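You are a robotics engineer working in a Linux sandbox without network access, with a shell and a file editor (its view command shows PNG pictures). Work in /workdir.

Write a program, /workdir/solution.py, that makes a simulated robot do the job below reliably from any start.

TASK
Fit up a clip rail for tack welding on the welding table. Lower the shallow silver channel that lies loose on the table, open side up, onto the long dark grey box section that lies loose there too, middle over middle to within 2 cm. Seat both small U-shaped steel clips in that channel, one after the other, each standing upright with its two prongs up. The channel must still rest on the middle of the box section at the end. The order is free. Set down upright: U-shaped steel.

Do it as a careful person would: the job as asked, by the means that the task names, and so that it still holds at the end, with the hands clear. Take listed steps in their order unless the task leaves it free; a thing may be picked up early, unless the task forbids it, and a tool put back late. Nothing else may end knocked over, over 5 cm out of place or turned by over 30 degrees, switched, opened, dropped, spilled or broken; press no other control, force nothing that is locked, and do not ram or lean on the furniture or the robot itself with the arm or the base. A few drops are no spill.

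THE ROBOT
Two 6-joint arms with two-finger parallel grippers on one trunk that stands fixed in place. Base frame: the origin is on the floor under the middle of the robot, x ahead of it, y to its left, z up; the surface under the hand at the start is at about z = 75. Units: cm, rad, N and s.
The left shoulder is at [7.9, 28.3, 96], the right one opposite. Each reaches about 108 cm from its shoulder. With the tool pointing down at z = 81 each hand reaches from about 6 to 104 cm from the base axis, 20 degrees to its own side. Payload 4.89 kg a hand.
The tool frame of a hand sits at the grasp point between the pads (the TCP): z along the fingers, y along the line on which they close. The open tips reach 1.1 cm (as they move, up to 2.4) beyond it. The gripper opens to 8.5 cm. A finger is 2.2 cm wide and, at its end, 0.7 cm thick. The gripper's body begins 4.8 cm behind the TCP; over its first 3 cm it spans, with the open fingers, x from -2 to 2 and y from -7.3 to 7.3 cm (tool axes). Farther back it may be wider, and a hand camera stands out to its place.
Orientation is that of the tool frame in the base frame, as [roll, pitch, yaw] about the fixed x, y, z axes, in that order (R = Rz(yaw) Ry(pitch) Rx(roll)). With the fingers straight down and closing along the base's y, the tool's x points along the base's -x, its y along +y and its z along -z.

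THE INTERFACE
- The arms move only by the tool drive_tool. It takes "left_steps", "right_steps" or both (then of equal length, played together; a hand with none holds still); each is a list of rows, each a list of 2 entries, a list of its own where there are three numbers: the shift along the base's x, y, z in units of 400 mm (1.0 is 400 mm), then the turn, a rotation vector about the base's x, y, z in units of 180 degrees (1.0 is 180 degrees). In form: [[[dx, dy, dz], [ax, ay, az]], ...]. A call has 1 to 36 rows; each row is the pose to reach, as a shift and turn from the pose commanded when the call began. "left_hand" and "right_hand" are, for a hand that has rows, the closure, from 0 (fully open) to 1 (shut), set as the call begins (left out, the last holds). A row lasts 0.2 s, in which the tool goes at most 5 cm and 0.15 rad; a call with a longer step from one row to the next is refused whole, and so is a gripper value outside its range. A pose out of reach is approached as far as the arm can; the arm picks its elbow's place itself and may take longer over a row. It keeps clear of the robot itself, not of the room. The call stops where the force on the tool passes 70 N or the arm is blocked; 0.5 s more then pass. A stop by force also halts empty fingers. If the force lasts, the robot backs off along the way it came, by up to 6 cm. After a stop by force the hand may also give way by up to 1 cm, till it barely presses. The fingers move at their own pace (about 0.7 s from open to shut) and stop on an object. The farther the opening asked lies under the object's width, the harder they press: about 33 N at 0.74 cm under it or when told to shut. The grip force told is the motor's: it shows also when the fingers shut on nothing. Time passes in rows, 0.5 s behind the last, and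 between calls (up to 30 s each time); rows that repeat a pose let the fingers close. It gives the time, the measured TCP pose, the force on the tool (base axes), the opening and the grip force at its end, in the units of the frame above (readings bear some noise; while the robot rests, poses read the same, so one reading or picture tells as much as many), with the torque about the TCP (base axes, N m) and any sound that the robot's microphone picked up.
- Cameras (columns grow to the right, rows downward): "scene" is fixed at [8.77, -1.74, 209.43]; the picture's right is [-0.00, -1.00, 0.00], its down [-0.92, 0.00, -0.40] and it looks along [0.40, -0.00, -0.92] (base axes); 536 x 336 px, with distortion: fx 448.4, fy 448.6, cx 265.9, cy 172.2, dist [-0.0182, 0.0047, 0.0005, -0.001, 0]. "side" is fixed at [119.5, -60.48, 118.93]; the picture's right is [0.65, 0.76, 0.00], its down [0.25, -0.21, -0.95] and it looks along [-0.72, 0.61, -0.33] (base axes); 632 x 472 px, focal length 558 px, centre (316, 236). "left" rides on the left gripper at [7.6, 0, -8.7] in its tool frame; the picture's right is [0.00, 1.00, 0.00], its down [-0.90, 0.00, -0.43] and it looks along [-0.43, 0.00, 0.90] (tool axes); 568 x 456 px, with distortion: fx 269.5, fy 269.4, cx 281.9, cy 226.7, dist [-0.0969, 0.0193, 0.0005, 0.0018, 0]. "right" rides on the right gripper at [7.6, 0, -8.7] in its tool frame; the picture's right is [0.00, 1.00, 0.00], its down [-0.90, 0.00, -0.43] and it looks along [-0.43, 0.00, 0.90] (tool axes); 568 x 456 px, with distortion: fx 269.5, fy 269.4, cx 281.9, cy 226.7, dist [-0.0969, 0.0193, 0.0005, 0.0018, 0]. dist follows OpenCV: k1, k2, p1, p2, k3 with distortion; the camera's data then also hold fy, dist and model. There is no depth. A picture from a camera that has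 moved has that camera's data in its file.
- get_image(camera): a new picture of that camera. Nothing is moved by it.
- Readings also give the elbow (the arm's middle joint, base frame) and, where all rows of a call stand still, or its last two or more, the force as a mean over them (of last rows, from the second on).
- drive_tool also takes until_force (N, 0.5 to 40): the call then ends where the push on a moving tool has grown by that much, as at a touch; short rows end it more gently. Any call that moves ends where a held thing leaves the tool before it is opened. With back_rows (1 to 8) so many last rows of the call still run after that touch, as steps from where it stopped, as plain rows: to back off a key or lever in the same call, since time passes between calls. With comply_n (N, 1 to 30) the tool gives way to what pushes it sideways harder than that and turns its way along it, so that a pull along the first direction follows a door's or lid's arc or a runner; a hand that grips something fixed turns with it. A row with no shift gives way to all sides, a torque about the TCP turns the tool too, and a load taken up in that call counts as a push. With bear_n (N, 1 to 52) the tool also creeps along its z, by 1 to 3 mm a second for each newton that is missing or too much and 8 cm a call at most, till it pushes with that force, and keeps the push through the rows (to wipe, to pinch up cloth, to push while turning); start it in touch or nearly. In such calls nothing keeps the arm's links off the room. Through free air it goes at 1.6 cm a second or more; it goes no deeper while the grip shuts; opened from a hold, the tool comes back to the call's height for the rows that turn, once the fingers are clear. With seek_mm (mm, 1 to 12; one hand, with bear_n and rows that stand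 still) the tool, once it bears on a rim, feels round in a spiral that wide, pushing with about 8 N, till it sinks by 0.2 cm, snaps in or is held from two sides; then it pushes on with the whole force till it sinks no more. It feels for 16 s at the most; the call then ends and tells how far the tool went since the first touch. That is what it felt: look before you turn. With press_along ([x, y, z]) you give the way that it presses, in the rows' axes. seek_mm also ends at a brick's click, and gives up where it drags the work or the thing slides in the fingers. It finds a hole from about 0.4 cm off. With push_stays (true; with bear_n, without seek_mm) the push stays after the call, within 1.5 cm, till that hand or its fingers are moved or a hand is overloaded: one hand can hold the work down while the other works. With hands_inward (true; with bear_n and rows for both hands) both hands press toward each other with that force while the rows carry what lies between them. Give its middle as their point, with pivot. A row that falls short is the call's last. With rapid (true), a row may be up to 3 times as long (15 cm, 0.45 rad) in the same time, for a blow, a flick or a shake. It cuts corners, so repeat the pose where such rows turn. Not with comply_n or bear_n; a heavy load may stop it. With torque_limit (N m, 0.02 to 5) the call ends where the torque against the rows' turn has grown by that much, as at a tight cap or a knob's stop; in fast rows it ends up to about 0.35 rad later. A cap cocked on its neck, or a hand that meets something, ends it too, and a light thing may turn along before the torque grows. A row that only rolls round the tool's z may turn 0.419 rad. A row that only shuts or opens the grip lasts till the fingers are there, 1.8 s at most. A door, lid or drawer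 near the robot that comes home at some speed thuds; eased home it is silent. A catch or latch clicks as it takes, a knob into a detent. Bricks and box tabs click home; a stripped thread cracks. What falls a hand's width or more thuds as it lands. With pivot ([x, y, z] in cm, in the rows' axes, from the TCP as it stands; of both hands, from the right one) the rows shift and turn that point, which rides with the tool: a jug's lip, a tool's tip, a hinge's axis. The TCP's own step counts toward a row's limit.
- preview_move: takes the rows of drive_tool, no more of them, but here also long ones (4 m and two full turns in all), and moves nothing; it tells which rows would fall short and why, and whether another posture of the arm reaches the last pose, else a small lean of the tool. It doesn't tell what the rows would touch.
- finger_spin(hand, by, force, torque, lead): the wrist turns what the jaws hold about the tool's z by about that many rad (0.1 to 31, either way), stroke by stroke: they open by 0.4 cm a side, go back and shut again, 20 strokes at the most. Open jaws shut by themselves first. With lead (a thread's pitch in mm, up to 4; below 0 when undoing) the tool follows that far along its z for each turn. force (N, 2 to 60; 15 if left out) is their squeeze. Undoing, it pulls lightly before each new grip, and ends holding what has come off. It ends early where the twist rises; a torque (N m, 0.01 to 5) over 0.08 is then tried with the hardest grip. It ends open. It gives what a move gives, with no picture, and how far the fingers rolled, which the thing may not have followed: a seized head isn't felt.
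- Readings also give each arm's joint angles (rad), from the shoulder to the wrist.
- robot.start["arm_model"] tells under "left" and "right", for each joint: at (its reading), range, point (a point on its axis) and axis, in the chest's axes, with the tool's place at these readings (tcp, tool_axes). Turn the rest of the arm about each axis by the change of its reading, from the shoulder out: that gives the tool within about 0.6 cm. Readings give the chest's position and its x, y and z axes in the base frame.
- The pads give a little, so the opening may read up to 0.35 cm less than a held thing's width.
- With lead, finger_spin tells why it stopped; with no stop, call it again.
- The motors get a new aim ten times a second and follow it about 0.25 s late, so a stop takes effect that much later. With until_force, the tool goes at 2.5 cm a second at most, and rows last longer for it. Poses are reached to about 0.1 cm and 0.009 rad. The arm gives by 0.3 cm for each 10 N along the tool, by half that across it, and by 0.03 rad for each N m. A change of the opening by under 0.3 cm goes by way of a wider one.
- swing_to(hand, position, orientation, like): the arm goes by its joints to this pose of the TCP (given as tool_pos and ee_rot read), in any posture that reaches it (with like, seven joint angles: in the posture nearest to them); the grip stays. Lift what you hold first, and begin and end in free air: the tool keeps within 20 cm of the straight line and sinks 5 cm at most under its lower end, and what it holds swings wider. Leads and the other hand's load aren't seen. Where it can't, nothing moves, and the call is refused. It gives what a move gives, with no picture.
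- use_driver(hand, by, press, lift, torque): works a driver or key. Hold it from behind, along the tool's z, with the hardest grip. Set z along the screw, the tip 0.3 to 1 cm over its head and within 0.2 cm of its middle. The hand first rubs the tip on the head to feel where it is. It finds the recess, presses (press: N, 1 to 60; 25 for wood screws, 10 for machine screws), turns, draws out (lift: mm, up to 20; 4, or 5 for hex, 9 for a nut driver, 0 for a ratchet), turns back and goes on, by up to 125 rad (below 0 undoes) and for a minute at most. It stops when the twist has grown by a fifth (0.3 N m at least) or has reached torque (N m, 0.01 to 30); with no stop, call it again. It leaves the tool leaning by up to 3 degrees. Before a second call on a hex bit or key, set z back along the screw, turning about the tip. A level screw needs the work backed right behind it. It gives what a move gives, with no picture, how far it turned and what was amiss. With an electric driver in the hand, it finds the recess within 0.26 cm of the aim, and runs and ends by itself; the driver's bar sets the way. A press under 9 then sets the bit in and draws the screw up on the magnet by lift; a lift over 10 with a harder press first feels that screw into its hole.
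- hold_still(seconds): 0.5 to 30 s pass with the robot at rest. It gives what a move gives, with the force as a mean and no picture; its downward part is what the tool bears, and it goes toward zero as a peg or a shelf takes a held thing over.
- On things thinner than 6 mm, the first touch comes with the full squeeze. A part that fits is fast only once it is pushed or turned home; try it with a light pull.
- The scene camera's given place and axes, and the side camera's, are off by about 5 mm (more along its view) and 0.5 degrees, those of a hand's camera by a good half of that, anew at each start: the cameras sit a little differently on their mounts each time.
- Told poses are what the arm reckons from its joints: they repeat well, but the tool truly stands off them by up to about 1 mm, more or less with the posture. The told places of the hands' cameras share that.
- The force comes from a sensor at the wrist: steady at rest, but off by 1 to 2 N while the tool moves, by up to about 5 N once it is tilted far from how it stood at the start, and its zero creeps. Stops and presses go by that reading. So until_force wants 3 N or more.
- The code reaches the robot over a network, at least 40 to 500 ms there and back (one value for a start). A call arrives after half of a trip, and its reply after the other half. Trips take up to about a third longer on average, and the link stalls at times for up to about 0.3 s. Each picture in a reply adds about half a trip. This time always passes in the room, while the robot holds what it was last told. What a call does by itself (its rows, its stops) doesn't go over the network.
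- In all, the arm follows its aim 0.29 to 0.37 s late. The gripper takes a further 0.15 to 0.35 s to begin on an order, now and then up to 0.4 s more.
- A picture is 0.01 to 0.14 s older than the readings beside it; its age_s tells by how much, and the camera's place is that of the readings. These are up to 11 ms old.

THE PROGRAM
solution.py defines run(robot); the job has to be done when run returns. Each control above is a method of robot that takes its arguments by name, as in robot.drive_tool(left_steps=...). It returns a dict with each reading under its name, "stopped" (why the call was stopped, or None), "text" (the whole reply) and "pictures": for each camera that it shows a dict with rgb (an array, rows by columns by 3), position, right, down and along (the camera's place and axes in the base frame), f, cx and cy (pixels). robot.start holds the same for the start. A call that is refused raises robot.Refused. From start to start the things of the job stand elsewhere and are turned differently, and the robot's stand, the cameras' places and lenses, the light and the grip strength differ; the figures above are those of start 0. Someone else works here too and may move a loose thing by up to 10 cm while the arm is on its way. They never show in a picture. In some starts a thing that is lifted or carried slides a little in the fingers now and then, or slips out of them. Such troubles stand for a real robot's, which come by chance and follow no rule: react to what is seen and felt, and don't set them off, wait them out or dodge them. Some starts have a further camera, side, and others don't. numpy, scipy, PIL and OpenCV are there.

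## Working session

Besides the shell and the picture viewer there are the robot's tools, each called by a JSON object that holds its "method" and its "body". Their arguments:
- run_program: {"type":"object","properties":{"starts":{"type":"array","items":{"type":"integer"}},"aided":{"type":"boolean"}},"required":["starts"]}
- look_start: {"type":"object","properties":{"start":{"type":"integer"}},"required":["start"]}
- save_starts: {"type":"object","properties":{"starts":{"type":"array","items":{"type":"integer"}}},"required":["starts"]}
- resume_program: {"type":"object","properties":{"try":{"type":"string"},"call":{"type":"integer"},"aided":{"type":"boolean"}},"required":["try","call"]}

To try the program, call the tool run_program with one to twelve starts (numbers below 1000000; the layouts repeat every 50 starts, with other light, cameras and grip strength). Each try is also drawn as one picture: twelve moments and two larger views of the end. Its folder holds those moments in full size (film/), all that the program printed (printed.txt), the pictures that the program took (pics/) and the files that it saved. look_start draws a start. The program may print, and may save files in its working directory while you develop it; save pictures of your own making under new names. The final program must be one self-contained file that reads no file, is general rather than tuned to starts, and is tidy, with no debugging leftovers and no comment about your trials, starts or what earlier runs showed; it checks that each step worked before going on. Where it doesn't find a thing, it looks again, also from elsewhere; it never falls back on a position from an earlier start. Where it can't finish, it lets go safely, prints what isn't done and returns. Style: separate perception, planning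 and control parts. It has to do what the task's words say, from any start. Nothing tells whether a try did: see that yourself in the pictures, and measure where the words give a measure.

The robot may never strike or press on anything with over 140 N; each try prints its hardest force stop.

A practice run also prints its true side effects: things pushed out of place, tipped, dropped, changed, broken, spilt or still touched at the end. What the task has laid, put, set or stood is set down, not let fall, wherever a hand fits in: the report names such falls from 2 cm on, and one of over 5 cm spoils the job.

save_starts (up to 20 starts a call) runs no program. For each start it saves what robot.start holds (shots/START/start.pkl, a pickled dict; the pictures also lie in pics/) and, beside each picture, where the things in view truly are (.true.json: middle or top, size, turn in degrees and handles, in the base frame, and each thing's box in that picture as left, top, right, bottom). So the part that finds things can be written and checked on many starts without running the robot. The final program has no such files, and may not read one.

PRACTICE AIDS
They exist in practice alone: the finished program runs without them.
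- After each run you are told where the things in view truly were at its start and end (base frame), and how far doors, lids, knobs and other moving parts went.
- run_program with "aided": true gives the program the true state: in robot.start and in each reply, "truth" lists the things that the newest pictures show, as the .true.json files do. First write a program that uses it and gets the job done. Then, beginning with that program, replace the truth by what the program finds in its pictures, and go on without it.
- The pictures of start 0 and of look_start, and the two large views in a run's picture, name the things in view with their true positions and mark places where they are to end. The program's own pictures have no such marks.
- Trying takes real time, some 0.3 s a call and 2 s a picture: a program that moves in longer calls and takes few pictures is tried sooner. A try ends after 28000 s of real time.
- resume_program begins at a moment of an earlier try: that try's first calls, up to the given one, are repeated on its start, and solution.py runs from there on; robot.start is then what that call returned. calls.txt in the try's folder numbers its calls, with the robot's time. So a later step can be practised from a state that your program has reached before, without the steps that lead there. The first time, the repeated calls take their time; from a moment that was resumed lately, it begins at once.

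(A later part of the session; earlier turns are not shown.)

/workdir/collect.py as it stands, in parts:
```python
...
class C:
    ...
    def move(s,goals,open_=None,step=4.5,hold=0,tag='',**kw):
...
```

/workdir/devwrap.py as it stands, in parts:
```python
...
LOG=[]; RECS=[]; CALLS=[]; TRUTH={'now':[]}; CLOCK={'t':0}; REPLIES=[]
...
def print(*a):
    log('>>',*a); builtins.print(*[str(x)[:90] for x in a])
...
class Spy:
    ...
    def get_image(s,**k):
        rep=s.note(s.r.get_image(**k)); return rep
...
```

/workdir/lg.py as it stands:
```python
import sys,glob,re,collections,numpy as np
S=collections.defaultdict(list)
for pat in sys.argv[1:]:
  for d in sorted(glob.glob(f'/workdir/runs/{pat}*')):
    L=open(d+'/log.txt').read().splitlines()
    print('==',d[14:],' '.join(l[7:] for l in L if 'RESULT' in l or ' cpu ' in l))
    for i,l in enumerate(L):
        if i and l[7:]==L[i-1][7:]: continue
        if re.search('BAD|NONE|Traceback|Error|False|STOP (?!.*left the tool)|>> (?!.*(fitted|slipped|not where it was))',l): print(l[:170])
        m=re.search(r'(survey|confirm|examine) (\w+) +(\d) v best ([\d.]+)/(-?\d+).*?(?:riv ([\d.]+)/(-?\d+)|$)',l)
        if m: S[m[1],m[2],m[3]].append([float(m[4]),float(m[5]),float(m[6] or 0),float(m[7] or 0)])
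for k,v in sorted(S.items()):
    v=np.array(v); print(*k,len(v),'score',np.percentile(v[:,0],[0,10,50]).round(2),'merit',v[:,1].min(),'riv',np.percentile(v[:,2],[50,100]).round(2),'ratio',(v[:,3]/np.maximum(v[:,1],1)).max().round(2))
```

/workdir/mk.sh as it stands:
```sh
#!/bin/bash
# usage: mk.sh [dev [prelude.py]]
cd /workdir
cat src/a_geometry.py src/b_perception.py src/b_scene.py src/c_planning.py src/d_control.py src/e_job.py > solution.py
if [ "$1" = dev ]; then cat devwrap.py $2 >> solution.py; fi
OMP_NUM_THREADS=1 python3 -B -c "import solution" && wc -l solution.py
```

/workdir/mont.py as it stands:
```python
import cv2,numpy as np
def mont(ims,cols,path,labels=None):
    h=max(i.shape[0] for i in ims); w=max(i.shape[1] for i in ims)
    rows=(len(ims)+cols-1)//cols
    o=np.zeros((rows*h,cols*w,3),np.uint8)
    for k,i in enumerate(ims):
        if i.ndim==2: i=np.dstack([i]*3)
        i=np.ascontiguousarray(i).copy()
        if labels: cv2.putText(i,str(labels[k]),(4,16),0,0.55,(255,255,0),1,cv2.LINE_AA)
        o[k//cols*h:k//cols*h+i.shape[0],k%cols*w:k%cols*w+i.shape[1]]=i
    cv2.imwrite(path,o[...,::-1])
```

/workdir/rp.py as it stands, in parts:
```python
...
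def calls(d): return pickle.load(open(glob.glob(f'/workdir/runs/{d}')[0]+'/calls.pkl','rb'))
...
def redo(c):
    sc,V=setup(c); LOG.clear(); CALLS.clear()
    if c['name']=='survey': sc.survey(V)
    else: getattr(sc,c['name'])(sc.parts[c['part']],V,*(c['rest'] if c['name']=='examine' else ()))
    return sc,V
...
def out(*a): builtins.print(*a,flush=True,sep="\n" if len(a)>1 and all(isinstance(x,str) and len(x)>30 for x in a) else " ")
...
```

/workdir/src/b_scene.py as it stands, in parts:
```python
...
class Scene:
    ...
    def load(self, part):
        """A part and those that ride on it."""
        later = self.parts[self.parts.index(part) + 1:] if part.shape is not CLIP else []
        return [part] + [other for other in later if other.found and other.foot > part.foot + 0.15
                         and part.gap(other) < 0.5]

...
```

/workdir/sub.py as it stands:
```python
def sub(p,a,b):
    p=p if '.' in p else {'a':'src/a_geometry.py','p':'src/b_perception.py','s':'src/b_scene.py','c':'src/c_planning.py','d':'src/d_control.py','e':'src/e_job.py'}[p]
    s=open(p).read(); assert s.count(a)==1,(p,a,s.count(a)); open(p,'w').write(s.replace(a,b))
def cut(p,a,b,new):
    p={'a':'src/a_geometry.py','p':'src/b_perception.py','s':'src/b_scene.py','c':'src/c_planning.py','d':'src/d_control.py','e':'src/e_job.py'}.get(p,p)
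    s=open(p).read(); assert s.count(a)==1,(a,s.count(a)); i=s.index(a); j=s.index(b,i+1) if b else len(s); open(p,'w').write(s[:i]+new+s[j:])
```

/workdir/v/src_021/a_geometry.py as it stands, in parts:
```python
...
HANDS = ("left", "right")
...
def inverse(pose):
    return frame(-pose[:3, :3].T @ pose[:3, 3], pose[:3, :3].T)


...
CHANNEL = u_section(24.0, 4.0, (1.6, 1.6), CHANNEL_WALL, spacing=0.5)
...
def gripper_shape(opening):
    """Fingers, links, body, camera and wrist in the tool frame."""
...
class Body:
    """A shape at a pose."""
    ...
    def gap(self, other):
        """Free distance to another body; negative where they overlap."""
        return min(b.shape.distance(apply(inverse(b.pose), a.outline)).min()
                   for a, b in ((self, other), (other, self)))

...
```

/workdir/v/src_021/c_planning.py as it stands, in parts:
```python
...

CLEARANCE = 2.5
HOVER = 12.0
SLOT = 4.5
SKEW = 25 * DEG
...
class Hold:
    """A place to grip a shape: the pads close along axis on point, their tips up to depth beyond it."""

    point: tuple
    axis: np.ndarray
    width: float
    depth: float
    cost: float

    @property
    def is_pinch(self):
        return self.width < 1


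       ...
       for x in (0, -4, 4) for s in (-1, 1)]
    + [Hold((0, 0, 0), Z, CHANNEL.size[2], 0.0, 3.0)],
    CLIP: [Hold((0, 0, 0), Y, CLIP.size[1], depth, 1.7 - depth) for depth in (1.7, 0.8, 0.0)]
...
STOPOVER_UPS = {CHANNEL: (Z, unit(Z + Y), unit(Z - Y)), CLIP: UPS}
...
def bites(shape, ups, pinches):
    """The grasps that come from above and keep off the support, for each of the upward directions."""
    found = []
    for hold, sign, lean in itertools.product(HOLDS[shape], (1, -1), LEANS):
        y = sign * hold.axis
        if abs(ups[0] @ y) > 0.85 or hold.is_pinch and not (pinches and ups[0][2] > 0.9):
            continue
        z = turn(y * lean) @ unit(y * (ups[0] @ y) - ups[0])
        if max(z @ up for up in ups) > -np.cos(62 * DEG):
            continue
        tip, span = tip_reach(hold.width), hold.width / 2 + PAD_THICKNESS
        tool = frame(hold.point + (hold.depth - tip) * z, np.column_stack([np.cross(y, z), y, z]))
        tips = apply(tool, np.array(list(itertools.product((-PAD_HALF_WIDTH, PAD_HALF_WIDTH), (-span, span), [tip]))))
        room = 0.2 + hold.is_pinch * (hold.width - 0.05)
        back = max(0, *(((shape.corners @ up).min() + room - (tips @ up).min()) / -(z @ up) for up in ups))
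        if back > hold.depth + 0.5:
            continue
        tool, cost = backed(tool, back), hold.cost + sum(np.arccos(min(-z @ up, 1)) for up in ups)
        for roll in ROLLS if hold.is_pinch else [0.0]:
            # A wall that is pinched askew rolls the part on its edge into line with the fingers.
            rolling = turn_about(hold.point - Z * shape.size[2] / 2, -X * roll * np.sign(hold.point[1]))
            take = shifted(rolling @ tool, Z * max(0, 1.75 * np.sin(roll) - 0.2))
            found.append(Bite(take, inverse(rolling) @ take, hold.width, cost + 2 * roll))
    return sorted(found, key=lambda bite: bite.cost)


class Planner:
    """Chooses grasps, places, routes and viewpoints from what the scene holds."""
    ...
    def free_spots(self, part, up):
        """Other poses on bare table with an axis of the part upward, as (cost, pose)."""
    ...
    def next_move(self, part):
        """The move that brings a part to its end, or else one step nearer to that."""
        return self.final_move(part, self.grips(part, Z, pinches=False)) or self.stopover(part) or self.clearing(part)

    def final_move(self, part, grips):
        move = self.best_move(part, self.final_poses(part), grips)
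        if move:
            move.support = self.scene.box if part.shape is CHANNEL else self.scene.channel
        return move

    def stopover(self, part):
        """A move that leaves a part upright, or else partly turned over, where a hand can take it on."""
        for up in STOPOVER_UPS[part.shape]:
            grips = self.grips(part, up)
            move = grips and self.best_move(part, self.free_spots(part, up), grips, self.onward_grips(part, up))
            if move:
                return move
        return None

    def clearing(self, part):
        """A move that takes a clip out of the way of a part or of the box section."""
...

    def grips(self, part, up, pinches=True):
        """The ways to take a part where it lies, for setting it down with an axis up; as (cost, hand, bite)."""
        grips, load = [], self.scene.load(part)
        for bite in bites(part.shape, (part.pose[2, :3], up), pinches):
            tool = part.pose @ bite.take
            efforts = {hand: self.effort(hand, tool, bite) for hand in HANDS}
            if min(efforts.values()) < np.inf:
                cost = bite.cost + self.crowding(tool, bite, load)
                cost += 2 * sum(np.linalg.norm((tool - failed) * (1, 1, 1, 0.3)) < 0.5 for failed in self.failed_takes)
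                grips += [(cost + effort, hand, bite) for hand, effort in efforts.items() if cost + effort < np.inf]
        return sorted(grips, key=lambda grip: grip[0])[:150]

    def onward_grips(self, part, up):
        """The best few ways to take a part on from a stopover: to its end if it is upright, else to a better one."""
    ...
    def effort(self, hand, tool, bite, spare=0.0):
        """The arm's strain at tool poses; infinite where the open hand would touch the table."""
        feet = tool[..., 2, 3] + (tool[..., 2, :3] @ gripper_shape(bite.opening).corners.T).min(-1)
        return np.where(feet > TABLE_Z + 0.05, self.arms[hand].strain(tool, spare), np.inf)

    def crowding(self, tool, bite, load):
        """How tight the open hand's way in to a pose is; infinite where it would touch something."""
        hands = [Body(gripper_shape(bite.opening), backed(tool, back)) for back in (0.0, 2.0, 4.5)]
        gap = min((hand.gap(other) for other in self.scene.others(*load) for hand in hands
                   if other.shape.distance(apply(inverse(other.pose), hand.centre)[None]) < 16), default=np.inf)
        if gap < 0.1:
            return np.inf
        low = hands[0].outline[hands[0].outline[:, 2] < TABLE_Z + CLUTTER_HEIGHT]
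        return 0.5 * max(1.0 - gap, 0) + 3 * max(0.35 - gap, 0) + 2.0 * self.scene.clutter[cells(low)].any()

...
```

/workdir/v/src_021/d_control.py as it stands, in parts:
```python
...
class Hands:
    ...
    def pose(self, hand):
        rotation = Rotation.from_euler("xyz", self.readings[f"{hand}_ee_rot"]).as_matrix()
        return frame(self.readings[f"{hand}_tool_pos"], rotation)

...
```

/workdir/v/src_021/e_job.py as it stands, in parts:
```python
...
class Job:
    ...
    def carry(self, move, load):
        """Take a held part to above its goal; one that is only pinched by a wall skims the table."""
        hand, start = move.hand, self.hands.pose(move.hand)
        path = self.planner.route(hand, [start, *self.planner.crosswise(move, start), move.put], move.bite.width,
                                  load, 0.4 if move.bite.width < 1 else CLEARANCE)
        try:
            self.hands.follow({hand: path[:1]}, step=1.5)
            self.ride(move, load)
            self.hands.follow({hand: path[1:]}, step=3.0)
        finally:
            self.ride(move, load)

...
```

{"method": "run_program", "body": {"starts": [77,78,80,81,83,85], "aided": true}}

```text
start 77: the program ran to its end; ended at 301 s after 142 calls; force stops 0; side effects: long offcut was pushed out of place; picture: runs/023_start77/film.png
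truly, at the start (base frame, cm): 240 mm steel channel middle [88.2, 10.5, 75.8], turned -90.0 degrees; 300 mm box section offcut middle [79.0, -20.1, 77.0], turned -23.0 degrees; u-shaped spacer middle [58.0, -7.9, 77.1], turned -85.0 degrees; u-shaped spacer middle [49.7, -32.0, 77.1], turned -158.0 degrees; tube handle middle [78.4, -43.5, 76.4], turned -148.0 degrees
truly, at the end (base frame, cm): 240 mm steel channel middle [81.8, -11.7, 79.8], turned -16.0 degrees; 300 mm box section offcut middle [81.8, -11.5, 77.0], turned -16.0 degrees; u-shaped spacer middle [58.0, -7.9, 77.1], turned -85.0 degrees; u-shaped spacer middle [49.7, -32.0, 77.1], turned -158.0 degrees; tube handle middle [78.4, -43.5, 76.4], turned -148.0 degrees; locking pliers middle [91.9, 30.7, 75.8], turned 167.0 degrees; locking pliers lever middle [94.0, 31.0, 75.8], turned to 0.0 degrees (shut 0.0, open 30.0)
truly, parts that move: locking pliers lever turns from 0 (shut) to 30 (open) degrees: 0 at the start, 0 to 0 on the way, 0 at the end; locking pliers lever turns from 0 (shut) to 30 (open) degrees: 0 at the start, 0 to 0 on the way, 0 at the end; locking pliers lever turns from 0 (shut) to 30 (open) degrees: 0 at the start, 0 to 0 on the way, 0 at the end; locking pliers lever turns from 0 (shut) to 30 (open) degrees: 0 at the start, 0 to 0 on the way, 0 at the end

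start 78: the program ran to its end; ended at 392 s after 179 calls; force stops 0; side effects: none; picture: runs/023_start78/film.png
truly, at the start (base frame, cm): 240 mm steel channel middle [61.8, 1.8, 75.8], turned -90.0 degrees; 300 mm box section offcut middle [69.7, -5.8, 77.0], turned 99.0 degrees; u-shaped spacer middle [52.5, 30.0, 77.1], turned -14.0 degrees; u-shaped spacer middle [51.1, 9.5, 77.1], turned 106.0 degrees; tube handle middle [78.3, -38.6, 76.4], turned -148.0 degrees; locking pliers middle [92.0, 35.7, 75.8], turned 167.0 degrees; locking pliers lever middle [94.0, 35.9, 75.8], turned to 0.0 degrees (shut 0.0, open 30.0); tube tote handle middle [82.6, 73.1, 80.9], turned to 0.0 degrees (shut 0.0, open 95.0)
truly, at the end (base frame, cm): 240 mm steel channel middle [69.8, -5.8, 79.8], turned -81.0 degrees; 300 mm box section offcut middle [69.7, -5.8, 77.0], turned 99.0 degrees; u-shaped spacer middle [52.5, 30.0, 77.1], turned -14.0 degrees; u-shaped spacer middle [51.1, 9.5, 77.1], turned 106.0 degrees; tube handle middle [78.3, -38.6, 76.4], turned -148.0 degrees
truly, parts that move: locking pliers lever turns from 0 (shut) to 30 (open) degrees: 0 at the start, 0 to 0 on the way, 0 at the end; tube tote handle turns from 0 (shut) to 95 (open) degrees: 0 at the start, 0 to 0 on the way, 0 at the end

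start 80: the program ran to its end; ended at 373 s after 175 calls; force stops 0; side effects: none; picture: runs/023_start80/film.png
truly, at the start (base frame, cm): 240 mm steel channel middle [86.5, -5.4, 75.8], turned -90.0 degrees; 300 mm box section offcut middle [75.0, -5.0, 77.0], turned 96.0 degrees; u-shaped spacer middle [70.2, 22.0, 77.1], turned 75.0 degrees; u-shaped spacer middle [50.5, -21.3, 77.1], turned 142.0 degrees; tube handle middle [78.3, -38.6, 76.4], turned -148.0 degrees
truly, at the end (base frame, cm): 240 mm steel channel middle [75.0, -4.9, 79.8], turned -85.0 degrees; 300 mm box section offcut middle [75.0, -5.0, 77.0], turned 96.0 degrees; u-shaped spacer middle [70.2, 22.0, 77.1], turned 75.0 degrees; u-shaped spacer middle [50.5, -21.3, 77.1], turned 142.0 degrees; tube handle middle [78.3, -38.6, 76.4], turned -148.0 degrees
truly, parts that move: locking pliers lever turns from 0 (shut) to 30 (open) degrees: 0 at the start, 0 to 0 on the way, 0 at the end; locking pliers lever turns from 0 (shut) to 30 (open) degrees: 0 at the start, 0 to 0 on the way, 0 at the end; locking pliers lever turns from 0 (shut) to 30 (open) degrees: 0 at the start, 0 to 0 on the way, 0 at the end; locking pliers lever turns from 0 (shut) to 30 (open) degrees: 0 at the start, 0 to 0 on the way, 0 at the end

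start 81: the program ran to its end; ended at 378 s after 166 calls; force stops 0; side effects: none; picture: runs/023_start81/film.png
truly, at the start (base frame, cm): 240 mm steel channel middle [78.6, 12.1, 75.8], turned -90.0 degrees; 300 mm box section offcut middle [66.6, 9.0, 77.0], turned -103.0 degrees; u-shaped spacer middle [61.4, 33.3, 77.1], turned -98.0 degrees; u-shaped spacer middle [58.0, -17.0, 77.1], turned -7.0 degrees
truly, at the end (base frame, cm): 240 mm steel channel middle [66.5, 9.2, 79.8], turned -104.0 degrees; 300 mm box section offcut middle [66.6, 9.0, 77.0], turned -103.0 degrees; u-shaped spacer middle [61.4, 33.3, 77.1], turned -98.0 degrees; u-shaped spacer middle [58.0, -17.0, 77.1], turned -7.0 degrees; tube handle middle [83.3, -38.6, 76.4], turned -148.0 degrees
truly, parts that move: locking pliers lever turns from 0 (shut) to 30 (open) degrees: 0 at the start, 0 to 0 on the way, 0 at the end; locking pliers lever turns from 0 (shut) to 30 (open) degrees: 0 at the start, 0 to 0 on the way, 0 at the end; locking pliers lever turns from 0 (shut) to 30 (open) degrees: 0 at the start, 0 to 0 on the way, 0 at the end

start 83: the program ran to its end; ended at 310 s after 150 calls; force stops 0; side effects: none; picture: runs/023_start83/film.png
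truly, at the start (base frame, cm): 240 mm steel channel middle [74.2, 12.6, 75.8], turned -90.0 degrees; 300 mm box section offcut middle [81.0, -9.5, 77.0], turned -22.0 degrees; u-shaped spacer middle [56.6, -0.1, 77.1], turned 70.0 degrees; u-shaped spacer middle [53.5, -24.6, 77.1], turned -179.0 degrees; tube handle middle [78.3, -38.6, 76.4], turned -148.0 degrees
truly, at the end (base frame, cm): 240 mm steel channel middle [80.9, -9.5, 79.8], turned 158.0 degrees; 300 mm box section offcut middle [81.0, -9.5, 77.0], turned -22.0 degrees; u-shaped spacer middle [56.6, -0.1, 77.1], turned 70.0 degrees; u-shaped spacer middle [53.5, -24.6, 77.1], turned -179.0 degrees; tube handle middle [78.3, -38.6, 76.4], turned -148.0 degrees; locking pliers middle [92.0, 35.7, 75.8], turned 167.0 degrees; locking pliers lever middle [94.0, 35.9, 75.8], turned to 0.0 degrees (shut 0.0, open 30.0)
truly, parts that move: locking pliers lever turns from 0 (shut) to 30 (open) degrees: 0 at the start, 0 to 0 on the way, 0 at the end; locking pliers lever turns from 0 (shut) to 30 (open) degrees: 0 at the start, 0 to 0 on the way, 0 at the end; tube tote handle turns from 0 (shut) to 95 (open) degrees: 0 at the start, 0 to 0 on the way, 0 at the end; locking pliers lever turns from 0 (shut) to 30 (open) degrees: 0 at the start, 0 to 0 on the way, 0 at the end; locking pliers lever turns from 0 (shut) to 30 (open) degrees: 0 at the start, 0 to 0 on the way, 0 at the end; locking pliers lever turns from 0 (shut) to 30 (open) degrees: 0 at the start, 0 to 0 on the way, 0 at the end

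start 85: the program ran to its end; ended at 81 s after 38 calls; force stops 0; side effects: cell offcut tipped; picture: runs/023_start85/film.png
truly, at the start (base frame, cm): 240 mm steel channel middle [87.5, 7.6, 75.8], turned -90.0 degrees; 300 mm box section offcut middle [72.6, -14.2, 77.0], turned 55.0 degrees; u-shaped spacer middle [71.7, 21.0, 77.1], turned -100.0 degrees; u-shaped spacer middle [43.3, -38.5, 77.1], turned 138.0 degrees; tube handle middle [73.3, -43.6, 76.4], turned -148.0 degrees
truly, at the end (base frame, cm): 240 mm steel channel middle [76.3, -16.9, 77.0], turned -124.0 degrees; 300 mm box section offcut middle [72.6, -14.2, 77.0], turned 55.0 degrees; u-shaped spacer middle [71.7, 21.0, 77.1], turned -100.0 degrees; u-shaped spacer middle [43.3, -38.5, 77.1], turned 138.0 degrees; tube handle middle [73.3, -43.6, 76.4], turned -148.0 degrees; locking pliers middle [87.0, 30.7, 75.8], turned 167.0 degrees; locking pliers lever middle [89.0, 30.9, 75.8], turned to 0.0 degrees (shut 0.0, open 30.0)
truly, parts that move: locking pliers lever turns from 0 (shut) to 30 (open) degrees: 0 at the start, 0 to 0 on the way, 0 at the end; locking pliers lever turns from 0 (shut) to 30 (open) degrees: 0 at the start, 0 to 0 on the way, 0 at the end; locking pliers lever turns from 0 (shut) to 30 (open) degrees: 0 at the start, 0 to 0 on the way, 0 at the end; locking pliers lever turns from 0 (shut) to 30 (open) degrees: 0 at the start, 0 to 0 on the way, 0 at the end
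```

```bash
cd /workdir && export OMP_NUM_THREADS=1 && python3 lg.py 023 | grep -v score | cut -c1-150; grep -h "DROP" runs/023*/log.txt | cut -c1-100; grep -h mount runs/023*/log.txt | awk '{print $3}' | sort | tr '\n' ' '
```

```text
== 023_start77 RESULT FAIL [ 0.1 -0.2  2.8] [-23.9  -2.9  -2.7] 0 [-25.3 -28.4  -2.7] 0 cpu 64 rss 297
 301.0 >> Not done: a clip is not seated in the channel; a clip is not seated in the channel.
== 023_start78 RESULT FAIL [-0.  -0.1  2.8] [-38.1 -11.5  -2.7] 0 [-18.  -16.1  -2.7] 0 cpu 91 rss 334
 391.5 >> Not done: a clip is not seated in the channel; a clip is not seated in the channel.
== 023_start80 RESULT FAIL [ 0.1 -0.   2.8] [-27.2  -2.4  -2.7] 0 [ 14.2 -25.8  -2.7] 0 cpu 85 rss 323
 372.5 >> Not done: a clip is not seated in the channel; a clip is not seated in the channel.
== 023_start81 RESULT FAIL [-0.2 -0.1  2.8] [-22.2 -10.8  -2.7] 0 [27.5 -1.9 -2.7] 0 cpu 72 rss 314
  26.5   2 confirm chan 1 v best 0.38/436 c0.46 (exp 0.18/61 c0.22) riv 0.32/399 err [0.73 0.05 0.  ] yaw -0 tilt 0/0 BAD
 377.1 >> Not done: a clip is not seated in the channel; a clip is not seated in the channel.
== 023_start83 RESULT FAIL [-0.1 -0.   2.8] [26.1  0.4 -2.7] 0 [19.7 24.3 -2.7] 0 cpu 57 rss 295
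 309.8 >> Not done: a clip is not seated in the channel; a clip is not seated in the channel.
== 023_start85 RESULT FAIL [-0.1 -4.6  0. ] [-28.8 -25.    0.1] 0 [ 36.4 -15.3   0.1] 0 cpu 26 rss 293
  62.5 >> Looking again: there is no safe way to move the channel as it seems to lie.
  80.4 >> Looking again: there is no safe way to move the channel as it seems to lie.
  80.4 >> Not done: the channel does not rest on the middle of the box section; a clip is not seated in the channel; a clip is not seated in the chann
  43.8 DROP d -3.1 yaw 0.60 [([82.1, -6.8, 75.8], -17.0, 0)]
 126.0 DROP d 4.0 yaw 0.90 [([80.5, -16.0, 79.0], 30.0, 18)]
 190.7 DROP d 3.7 yaw -0.30 [([79.0, -17.3, 75.8], -22.0, 0)]
 238.7 DROP d -2.5 yaw -0.60 [([86.3, -4.8, 75.8], -24.0, 0)]
  38.2 DROP d -3.0 yaw 0.30 [([75.1, -3.8, 75.8], -80.0, 0)]
 128.8 DROP d 3.7 yaw 0.30 [([63.4, -7.8, 75.8], -80.0, 0)]
 179.2 DROP d -3.2 yaw -0.30 [([75.9, -5.7, 75.8], -83.0, 0)]
 302.8 DROP d 4.0 yaw 0.90 [([65.3, -6.8, 79.0], -34.0, 18)]
 116.0 DROP d -3.0 yaw -0.60 [([83.6, -6.1, 75.8], -89.0, 0)]
 162.9 DROP d 3.3 yaw 0.90 [([69.7, -5.9, 78.7], -43.0, 18)]
 238.3 DROP d 3.2 yaw -0.60 [([66.6, -3.8, 75.8], -91.0, 0)]
 289.8 DROP d 2.7 yaw -0.30 [([68.9, -4.5, 75.8], -84.0, 0)]
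  68.7 DROP d -4.0 yaw -0.30 [([72.7, 6.5, 75.8], -102.0, 0)]
 119.4 DROP d -2.4 yaw -0.30 [([71.3, 7.1, 75.8], -104.0, 0)]
 218.3 DROP d 3.3 yaw -0.30 [([60.9, 11.2, 75.8], -107.0, 0)]
 304.3 DROP d -2.4 yaw -0.60 [([74.2, 5.8, 75.8], -110.0, 0)]
  43.0 DROP d 3.8 yaw -0.30 [([78.0, -14.4, 75.8], 154.0, 0)]
 118.6 DROP d -2.0 yaw 0.90 [([81.6, -7.7, 79.8], -150.0, 0)]
 163.7 DROP d -3.6 yaw -0.30 [([83.8, -3.9, 75.8], 156.0, 0)]
 244.0 DROP d -4.1 yaw -0.60 [([85.5, -2.2, 75.8], 148.0, 0)]
  44.7 DROP d -2.9 yaw 0.05 [([76.3, -16.9, 77.0], -124.0, 90)]
0.44 0.46 0.47 0.47 0.47 0.48 0.48 0.48 0.49 0.50 0.50 0.52 
```

```bash
cd /workdir && export OMP_NUM_THREADS=1 && grep -v "clip" runs/023_start77/log.txt | sed -n '4,32p' | cut -c1-135; python3 - <<'E'
from rp import *
last=None
for c in calls('023_start77'):
    b=[(t['centre'],t['yaw']) for t in c['truth'] if 'box sec' in t['name']]
    if b!=last: out(c['t'],b); last=b
E
```

```text
   7.1   0 survey chan 6 v best 0.44/1140 c0.58  riv 0.34/709 err [-0.03  0.06  0.  ] yaw 0 tilt 0/0
   7.1 MOVE channel left final w 4.0 cost 0.5 from [88.1 10.5 75.8] to [ 78.9 -20.1  79.8] up [0. 0. 1.] ang [-15.  -0. -90.] [ -6. -14
  21.9   1 confirm chan 1 v best 0.50/638 c0.64 exp riv 0.40/450 err [-0.13  0.02  0.  ] yaw -0 tilt 0/0
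  24.1   2 confirm chan 1 v best 0.37/539 c0.51 exp riv 0.27/210 err [-0.24 -0.02  0.  ] yaw -0 tilt 0/0
  29.7   picked 4.0 32.6
  43.8 DROP d -3.1 yaw 0.60 [([82.1, -6.8, 75.8], -17.0, 0)]
  47.1 >> Looking again: the channel slipped out of the fingers.
  62.1   3 examine box  3 v best 0.62/1493 c0.62 (exp 0.00/-413 c0.02) riv 0.49/1084 err [0.02 0.16 0.  ] yaw -0 tilt 0/0
  62.1   4 examine chan 3 v best 0.40/528 c0.49 (exp 0.01/-892 c0.04) riv 0.56/335 err [ 0.13  0.26 -0.  ] yaw -1 tilt 0/0
  62.1 MOVE channel left spot w 0.3 cost 5.3 from [81.9 -7.  75.8] to [82.  -2.  75.8] up [0. 0. 1.] ang [ -8.   2. -18.] [  0.  -0. -1
  78.6   5 confirm chan 1 v best 0.40/452 c0.56 exp riv 0.34/363 err [-0.02  0.04  0.  ] yaw -1 tilt 0/0
  80.9   6 confirm chan 1 v best 0.38/522 c0.49 exp riv 0.37/481 err [-0.1  -0.02  0.  ] yaw -0 tilt 0/0
  85.9   picked 0.3 28.7
  96.3   set_down True dz -0.00 err [-0.1  -0.03  0.  ] yaw 0 tilt 0/0
  97.9 MOVE channel right final w 4.0 cost 0.0 from [82.  -2.  75.8] to [ 81.7 -11.6  79.8] up [0. 0. 1.] ang [  0.  -0. -18.] [  0.  -
 106.4   7 confirm chan 1 v best 0.50/651 c0.61 exp riv 0.42/492 err [ 0.1   0.02 -0.  ] yaw 1 tilt 0/0
 108.7   8 confirm chan 1 v best 0.33/471 c0.52 exp riv 0.33/352 err [-0.08 -0.03  0.  ] yaw 1 tilt 0/0
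 114.4   picked 4.0 32.9
 126.0 DROP d 4.0 yaw 0.90 [([80.5, -16.0, 79.0], 30.0, 18)]
 129.1 >> Looking again: the channel slipped out of the fingers.
 140.0   9 examine box  3 v best 0.54/1257 c0.52 exp riv 0.41/821 err [0.03 0.17 0.  ] yaw -0 tilt 0/0
 140.0   10 examine chan 3 v best 0.41/1501 c0.53 (exp 0.04/-513 c0.10) riv 0.50/919 err [ 0.24  0.13 -0.01] yaw -0 tilt 18/18
 158.5   11 examine chan 4 v best 0.39/1771 c0.54 exp riv 0.34/1315 err [ 0.22  0.08 -0.14] yaw 0 tilt 18/18
 158.5 MOVE channel right final w 4.0 cost 0.3 from [ 80.4 -16.1  78.8] to [ 81.7 -11.7  79.8] up [0. 0. 1.] ang [17. -7. 32.] [ -0.  -
 172.9   12 confirm chan 1 v best 0.45/555 c0.57 exp  err [ 0.29  0.   -0.14] yaw -0 tilt 18/18
 175.4   13 confirm chan 1 v best 0.29/373 c0.51 exp riv 0.29/303 err [ 0.03 -0.07 -0.26] yaw -0 tilt 18/18
 180.6   picked 4.0 33.3
 190.7 DROP d 3.7 yaw -0.30 [([79.0, -17.3, 75.8], -22.0, 0)]
 193.9 >> Looking again: the channel slipped out of the fingers.
7.1 [([79.0, -20.1, 77.0], -23.0)]
62.1 [([81.8, -11.5, 77.0], -16.0)]
```

```bash
cd /workdir && sed -n '10,32p' runs/023_start77/calls.txt | tr '\n' ';'; ls runs/023_start77/film runs/023_start77/pics | tr '\n' ' ' | cut -c1-900; grep "MOVE" runs/023_start77/log.txt | head -1
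```

```text
10 17.9 s drive_tool;11 21.9 s drive_tool;12 22.0 s get_image;13 24.1 s drive_tool;14 24.3 s get_image;15 25.8 s drive_tool;16 27.8 s drive_tool;17 29.7 s drive_tool;18 31.1 s drive_tool;19 34.2 s drive_tool;20 37.2 s drive_tool;21 39.1 s drive_tool;22 40.9 s drive_tool;23 42.0 s drive_tool;24 43.8 s drive_tool;25 45.5 s drive_tool;26 47.1 s drive_tool;27 52.0 s drive_tool;28 55.8 s drive_tool;29 55.9 s get_image;30 58.9 s drive_tool;31 59.1 s get_image;32 62.1 s drive_tool;runs/023_start77/film: 00_0s.png 01_24s.png 02_37s.png 03_59s.png 04_88s.png 05_109s.png 06_123s.png 07_151s.png 08_192s.png 09_230s.png 10_263s.png 11_301s.png  runs/023_start77/pics: 000_left.json 000_left.png 000_right.json 000_right.png 000_scene.json 000_scene.png 000_side.json 000_side.png 002_left.json 002_left.png 003_right.json 003_right.png 005_left.json 005_left.png 006_right.json 006_right.png 009_left.json 009_left.png 010_right.json 010_right.png 014_left.json 014_left.png 017_left.json 017_left.png 036_right.json 036_right.png 039_right.json 039_right.png 041_right.json 041_right.png 045_left.json 045_left.png 048_left.json 048_left.png 063_right.json 063_right.png 066_right.json 066_right.png 083_right.json 083_right.png 085_right.json 085_right.png 088_right.json 088_right.png 093_right.json 093_right.png 096_right.json 096_right.png 098_right.json 098_right.png 114_righ
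   7.1 MOVE channel left final w 4.0 cost 0.5 from [88.1 10.5 75.8] to [ 78.9 -20.1  79.8] up [0. 0. 1.] ang [-15.  -0. -90.] [ -6. -14. -23.] 0.0s
```

View /workdir/runs/023_start77/film.png

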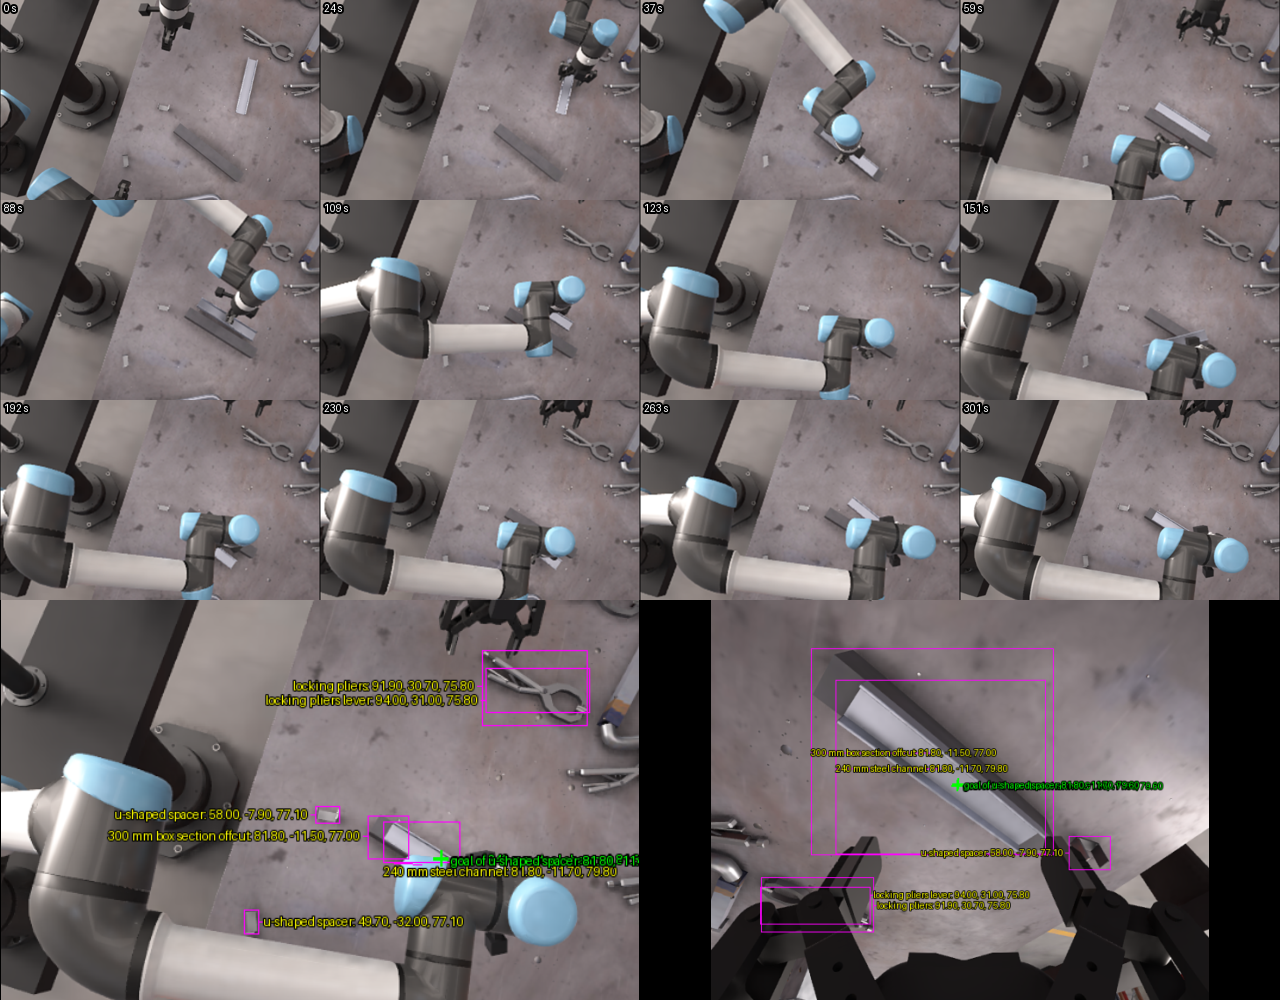

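```bash
cd /workdir && cat > solution.py <<'E'
def run(robot):
    r=robot.start
    print(r['left_tool_pos'],r['left_ee_rot'],r['left_opening'],r['left_contact_force'],r['left_joint angles'],r['right_tool_pos'],r.get('stopped'))
    t=robot.get_image(camera='left')['truth']
    print([(x['centre'],x['yaw'],x['tilt']) for x in t if 'mm' in x['name']])
E
```

```text
(no output)
```

{"method": "resume_program", "body": {"try": "023_start77", "call": 21, "aided": true}}

```text
start 77: the program ran to its end; ended at 39 s after 1 calls; force stops 0; side effects: cell offcut is still touched; picture: runs/024_start77/film.png
truly, at the start (base frame, cm): 240 mm steel channel middle [88.2, 10.5, 75.8], turned -90.0 degrees; 300 mm box section offcut middle [79.0, -20.1, 77.0], turned -23.0 degrees; u-shaped spacer middle [58.0, -7.9, 77.1], turned -85.0 degrees; u-shaped spacer middle [49.7, -32.0, 77.1], turned -158.0 degrees; tube handle middle [78.4, -43.5, 76.4], turned -148.0 degrees
truly, at the end (base frame, cm): 240 mm steel channel middle [79.9, -17.1, 81.5], turned 11.0 degrees; 300 mm box section offcut middle [79.0, -20.1, 77.0], turned -23.0 degrees; u-shaped spacer middle [58.0, -7.9, 77.1], turned -85.0 degrees; u-shaped spacer middle [49.7, -32.0, 77.1], turned -158.0 degrees; tube handle middle [78.4, -43.5, 76.4], turned -148.0 degrees
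truly, parts that move: locking pliers lever turns from 0 (shut) to 30 (open) degrees: 0 at the start, 0 to 0 on the way, 0 at the end; locking pliers lever turns from 0 (shut) to 30 (open) degrees: 0 at the start, 0 to 0 on the way, 0 at the end; locking pliers lever turns from 0 (shut) to 30 (open) degrees: 0 at the start, 0 to 0 on the way, 0 at the end; locking pliers lever turns from 0 (shut) to 30 (open) degrees: 0 at the start, 0 to 0 on the way, 0 at the end
[79.63, -17.12, 83.4] [3.14, 0.257, -2.941] 4.0 [0.3, 0.3, -3.6] [0.581, 1.283, 0.0, 0.367, 1.831, 1.752, 0.766] [45.05, -51.09, 103.98] None
[([79.9, -17.1, 81.4], 11.0, 0), ([79.0, -20.1, 77.0], -23.0, 0)]
```

{"method": "resume_program", "body": {"try": "023_start77", "call": 22, "aided": true}}

```text
start 77: the program ran to its end; ended at 41 s after 1 calls; force stops 0; side effects: long offcut was pushed out of place; picture: runs/025_start77/film.png
truly, at the start (base frame, cm): 240 mm steel channel middle [88.2, 10.5, 75.8], turned -90.0 degrees; 300 mm box section offcut middle [79.0, -20.1, 77.0], turned -23.0 degrees; u-shaped spacer middle [58.0, -7.9, 77.1], turned -85.0 degrees; u-shaped spacer middle [49.7, -32.0, 77.1], turned -158.0 degrees; tube handle middle [78.4, -43.5, 76.4], turned -148.0 degrees
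truly, at the end (base frame, cm): 240 mm steel channel middle [82.1, -6.8, 75.8], turned -17.0 degrees; 300 mm box section offcut middle [81.8, -11.5, 77.0], turned -16.0 degrees; u-shaped spacer middle [58.0, -7.9, 77.1], turned -85.0 degrees; u-shaped spacer middle [49.7, -32.0, 77.1], turned -158.0 degrees; tube handle middle [78.4, -43.5, 76.4], turned -148.0 degrees
[79.64, -17.11, 83.42] [3.14, 0.257, -2.932] 4.85 [0.8, 0.1, 0.4] [0.581, 1.286, 0.0, 0.36, 1.827, 1.754, 0.775] [45.07, -51.09, 103.98] None
[([82.1, -6.8, 75.8], -17.0, 0), ([81.8, -11.5, 77.0], -16.0, 0)]
```

```bash
cd /workdir && export OMP_NUM_THREADS=1 && python3 - <<'E'
from sub import *
sub('c',"    + [Hold((0, 0, 0), Z, CHANNEL.size[2], 0.0, 3.0)],","    + [Hold((0, y, 0), Z, CHANNEL.size[2], 0.0, 3 + abs(y)) for y in (0, -0.9, 0.9)],")
E
cat > v/dbg.py <<'E'
import sys; sys.path.insert(0,'/workdir')
from rp import *
start=pickle.load(open('/workdir/shots/35/start.pkl','rb'))
c=calls('023_start85')[-1]; sc,V=redo(c); out(*LOG); LOG.clear()
P=Planner(start,sc); part=sc.channel
for up in STOPOVER_UPS[CHANNEL]: out(up.round(1),len(P.grips(part,up)),len(P.free_spots(part,up)),len(P.onward_grips(part,up)))
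m=P.next_move(part); out(*LOG)
E
python3 v/dbg.py; ./mk.sh dev chdrops.py
```

```text
  80.4   0 examine chan 3 v best 0.40/1050 c0.49 exp riv 0.16/18 err [ 0.13 -0.    0.04] yaw 0 tilt 90/90
[0. 0. 1.] 0 5074 4
[0.  0.7 0.7] 0 5131 4
[ 0.  -0.7  0.7] 0 5190 4

1662 solution.py
```

```bash
cd /workdir && export OMP_NUM_THREADS=1 && cat >> v/dbg.py <<'E'
out(part.pose[2,:3].round(2),part.gap(sc.box))
for up in STOPOVER_UPS[CHANNEL][1:]:
  for b in bites(CHANNEL,(part.pose[2,:3],up),True):
    T=part.pose@b.take
    if abs(T[2,2])>0.99: out(up.round(1),round(b.cost,2),T[2,3].round(2),[float(P.effort(h,T,b).round(2)) for h in HANDS],Body(gripper_shape(b.opening),T).gap(sc.box).round(2))
E
python3 v/dbg.py | tail -8
```

```text
[-0. -1.  0.] 1.4891866056253935
[ 0.  -0.7  0.7] 3.79 79.42 [inf, 0.2] -0.39
[ 0.  -0.7  0.7] 3.79 79.42 [inf, 0.58] -0.39
[ 0.  -0.7  0.7] 4.69 80.32 [inf, 0.2] 0.09
[ 0.  -0.7  0.7] 4.69 80.32 [inf, 0.58] 0.09
[ 0.  -0.7  0.7] 4.69 78.52 [inf, 0.2] -0.45
[ 0.  -0.7  0.7] 4.69 78.52 [inf, 0.58] -0.45
```

```bash
cd /workdir && export OMP_NUM_THREADS=1 && python3 - <<'E'
from sub import *
sub('c',"0.0, 3 + abs(y)) for y in (0, -0.9, 0.9)],","0.0, 3 + abs(y), play=1.2) for y in (0, -1, 1)],")
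sub('c',"""    depth: float
    cost: float

""","""    depth: float
    cost: float
    play: float = 1.8

""")
sub('c',"""    width: float
    cost: float

    @property
    def opening(self):
        return self.width + 1.8
""","""    hold: Hold
    cost: float

    @property
    def width(self):
        return self.hold.width

    @property
    def opening(self):
        return self.hold.width + self.hold.play
""")
sub('c',"inverse(rolling) @ take, hold.width, cost","inverse(rolling) @ take, hold, cost")
sub('e',"0.4 if move.bite.width < 1 else","0.4 if move.bite.hold.is_pinch else")
E
python3 v/dbg.py | grep MOVE; ./mk.sh dev chdrops.py
```

```text
  80.4 MOVE channel right spot w 1.6 cost 4.8 from [ 76.3 -16.8  77. ] to [ 80. -20.  77.] up [-0. -1.  1.] ang [ 0. -0. 56.] [34. 30. 41.] 0.2s
1667 solution.py
```

{"method": "run_program", "body": {"starts": [85], "aided": true}}

```text
start 85: the program ran to its end; ended at 90 s after 38 calls; force stops 0; side effects: cell offcut tipped; picture: runs/026_start85/film.png
truly, at the start (base frame, cm): 240 mm steel channel middle [87.5, 7.6, 75.8], turned -90.0 degrees; 300 mm box section offcut middle [72.6, -14.2, 77.0], turned 55.0 degrees; u-shaped spacer middle [71.7, 21.0, 77.1], turned -100.0 degrees; u-shaped spacer middle [43.3, -38.5, 77.1], turned 138.0 degrees; tube handle middle [73.3, -43.6, 76.4], turned -148.0 degrees
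truly, at the end (base frame, cm): 240 mm steel channel middle [75.7, -16.7, 77.0], turned -124.0 degrees; 300 mm box section offcut middle [72.6, -14.2, 77.0], turned 55.0 degrees; u-shaped spacer middle [71.7, 21.0, 77.1], turned -100.0 degrees; u-shaped spacer middle [43.3, -38.5, 77.1], turned 138.0 degrees; tube handle middle [73.3, -43.6, 76.4], turned -148.0 degrees; locking pliers middle [87.0, 30.7, 75.8], turned 167.0 degrees; locking pliers lever middle [89.0, 30.9, 75.8], turned to 0.0 degrees (shut 0.0, open 30.0)
truly, parts that move: locking pliers lever turns from 0 (shut) to 30 (open) degrees: 0 at the start, 0 to 0 on the way, 0 at the end; locking pliers lever turns from 0 (shut) to 30 (open) degrees: 0 at the start, 0 to 0 on the way, 0 at the end; locking pliers lever turns from 0 (shut) to 30 (open) degrees: 0 at the start, 0 to 0 on the way, 0 at the end; locking pliers lever turns from 0 (shut) to 30 (open) degrees: 0 at the start, 0 to 0 on the way, 0 at the end
```

```bash
cd /workdir && grep -h "DROP\|MOVE\|>>\|set_down\|BAD\|NONE" runs/026*/log.txt | cut -c1-150
```

```text
   8.4 MOVE channel left final w 4.0 cost 0.0 from [87.5  7.7 75.8] to [ 72.6 -14.1  79.8] up [0. 0. 1.] ang [  0.  -0. -90.] [   0.   -0. -125.] 0.1s
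  49.8 DROP d -2.9 yaw 0.05 [([75.7, -16.7, 77.0], -124.0, 90)]
  53.1 >> Looking again: the channel slipped out of the fingers.
  67.4 >> Looking again: there is no safe way to move the channel as it seems to lie.
  89.6 >> Looking again: there is no safe way to move the channel as it seems to lie.
  89.6 >> Not done: the channel does not rest on the middle of the box section; a clip is not seated in the channel; a clip is not seated in the chann
```

```bash
cd /workdir && export OMP_NUM_THREADS=1 && python3 - <<'E'
from sub import *
sub('c','''        """The move that brings a part to its end, or else one step nearer to that."""
        return self.final_move(part, self.grips(part, Z, pinches=False)) or self.stopover(part) or self.clearing(part)
''','''        """The move that brings a part to its end, or else one step nearer to that."""
        return self.advance(part, FINGER_GAP) or self.clearing(part) or self.advance(part, BRUSHING_GAP)

    def advance(self, part, least_gap):
        return self.final_move(part, self.grips(part, Z, least_gap, pinches=False)) or self.stopover(part, least_gap)
''')
sub('c',"    def stopover(self, part):","    def stopover(self, part, least_gap):")
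sub('c',"            grips = self.grips(part, up)\n","            grips = self.grips(part, up, least_gap)\n")
sub('c',"    def grips(self, part, up, pinches=True):","    def grips(self, part, up, least_gap=FINGER_GAP, pinches=True):")
sub('c',"cost = bite.cost + self.crowding(tool, bite, load)","cost = bite.cost + self.crowding(tool, bite, load, least_gap)")
sub('c',"    def crowding(self, tool, bite, load):","    def crowding(self, tool, bite, load, least_gap=FINGER_GAP):")
sub('c',"        if gap < 0.1:","        if gap < least_gap:")
sub('c',"CLEARANCE = 2.5\n","CLEARANCE = 2.5\nFINGER_GAP, BRUSHING_GAP = 0.1, -0.35\n")
E
./mk.sh dev chdrops.py
```

```text
1671 solution.py
```

{"method": "run_program", "body": {"starts": [85], "aided": true}}

```text
start 85: the program ran to its end; ended at 252 s after 97 calls; force stops 0; side effects: cell offcut tipped; picture: runs/027_start85/film.png
truly, at the start (base frame, cm): 240 mm steel channel middle [87.5, 7.6, 75.8], turned -90.0 degrees; 300 mm box section offcut middle [72.6, -14.2, 77.0], turned 55.0 degrees; u-shaped spacer middle [71.7, 21.0, 77.1], turned -100.0 degrees; u-shaped spacer middle [43.3, -38.5, 77.1], turned 138.0 degrees; tube handle middle [73.3, -43.6, 76.4], turned -148.0 degrees
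truly, at the end (base frame, cm): 240 mm steel channel middle [82.8, -19.0, 75.8], turned -126.0 degrees; 300 mm box section offcut middle [72.6, -14.2, 77.0], turned 55.0 degrees; u-shaped spacer middle [71.7, 21.0, 77.1], turned -100.0 degrees; u-shaped spacer middle [43.3, -38.5, 77.1], turned 138.0 degrees; tube handle middle [73.3, -43.6, 76.4], turned -148.0 degrees; locking pliers middle [87.0, 30.7, 75.8], turned 167.0 degrees; locking pliers lever middle [89.0, 30.9, 75.8], turned to 0.0 degrees (shut 0.0, open 30.0)
truly, parts that move: locking pliers lever turns from 0 (shut) to 30 (open) degrees: 0 at the start, 0 to 0 on the way, 0 at the end; locking pliers lever turns from 0 (shut) to 30 (open) degrees: 0 at the start, 0 to 0 on the way, 0 at the end; locking pliers lever turns from 0 (shut) to 30 (open) degrees: 0 at the start, 0 to 0 on the way, 0 at the end; locking pliers lever turns from 0 (shut) to 30 (open) degrees: 0 at the start, 0 to 0 on the way, 0 at the end
```

```bash
cd /workdir && grep -h "DROP\|MOVE\|>>\|set_down\|BAD\|NONE" runs/027*/log.txt | cut -c1-150
```

```text
   7.7 MOVE channel left final w 4.0 cost 0.0 from [87.5  7.7 75.8] to [ 72.6 -14.1  79.8] up [0. 0. 1.] ang [  0.  -0. -90.] [   0.   -0. -125.] 0.1s
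  30.2 >> Looking again: the channel is not where it was.
  40.0 MOVE channel right final w 4.0 cost 1.0 from [90.6  1.6 75.8] to [ 72.6 -14.1  79.8] up [0. 0. 1.] ang [30.  0. 90.] [ 25. -17.  55.] 0.1s
  73.1 DROP d -2.9 yaw 0.05 [([76.9, -16.9, 77.0], -125.0, 90)]
  76.6 >> Looking again: the channel slipped out of the fingers.
 116.7 MOVE channel right spot w 1.6 cost 3.8 from [ 76.9 -16.8  77. ] to [ 80. -20.  77.] up [-0. -1.  1.] ang [ 0. -0. 55.] [34. 29. 40.] 0.3s
 140.3   10 confirm chan 1 v best 0.77/777 c0.78 (exp 0.76/496 c0.74) riv 0.74/726 err [ 0.99 -0.   -0.05] yaw 0 tilt 90/90 BAD
 142.9 >> Looking again: the channel is not where it was.
 154.2 MOVE channel right spot w 1.6 cost 4.4 from [ 76.8 -16.8  77. ] to [ 82. -22.  77.] up [ 0. -1.  1.] ang [-25.  17.  55.] [-52.  -1.  27.] 0.4s
 185.1 >> Looking again: the right hand fell short of its pose.
 185.1 MOVE channel right spot w 1.6 cost 4.4 from [ 76.9 -16.8  77. ] to [ 82. -18.  77.] up [-0. -1.  1.] ang [ 25. -17.  55.] [50. 14. 42.] 0.3s
 216.0   set_down True dz 0.07 err [0.02 0.04 0.16] yaw -0 tilt 45/140 BAD
 229.2 >> Looking again: there is no safe way to move the channel as it seems to lie.
 251.1 >> Looking again: there is no safe way to move the channel as it seems to lie.
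 251.1 >> Not done: the channel does not rest on the middle of the box section; a clip is not seated in the channel; a clip is not seated in the chann
```

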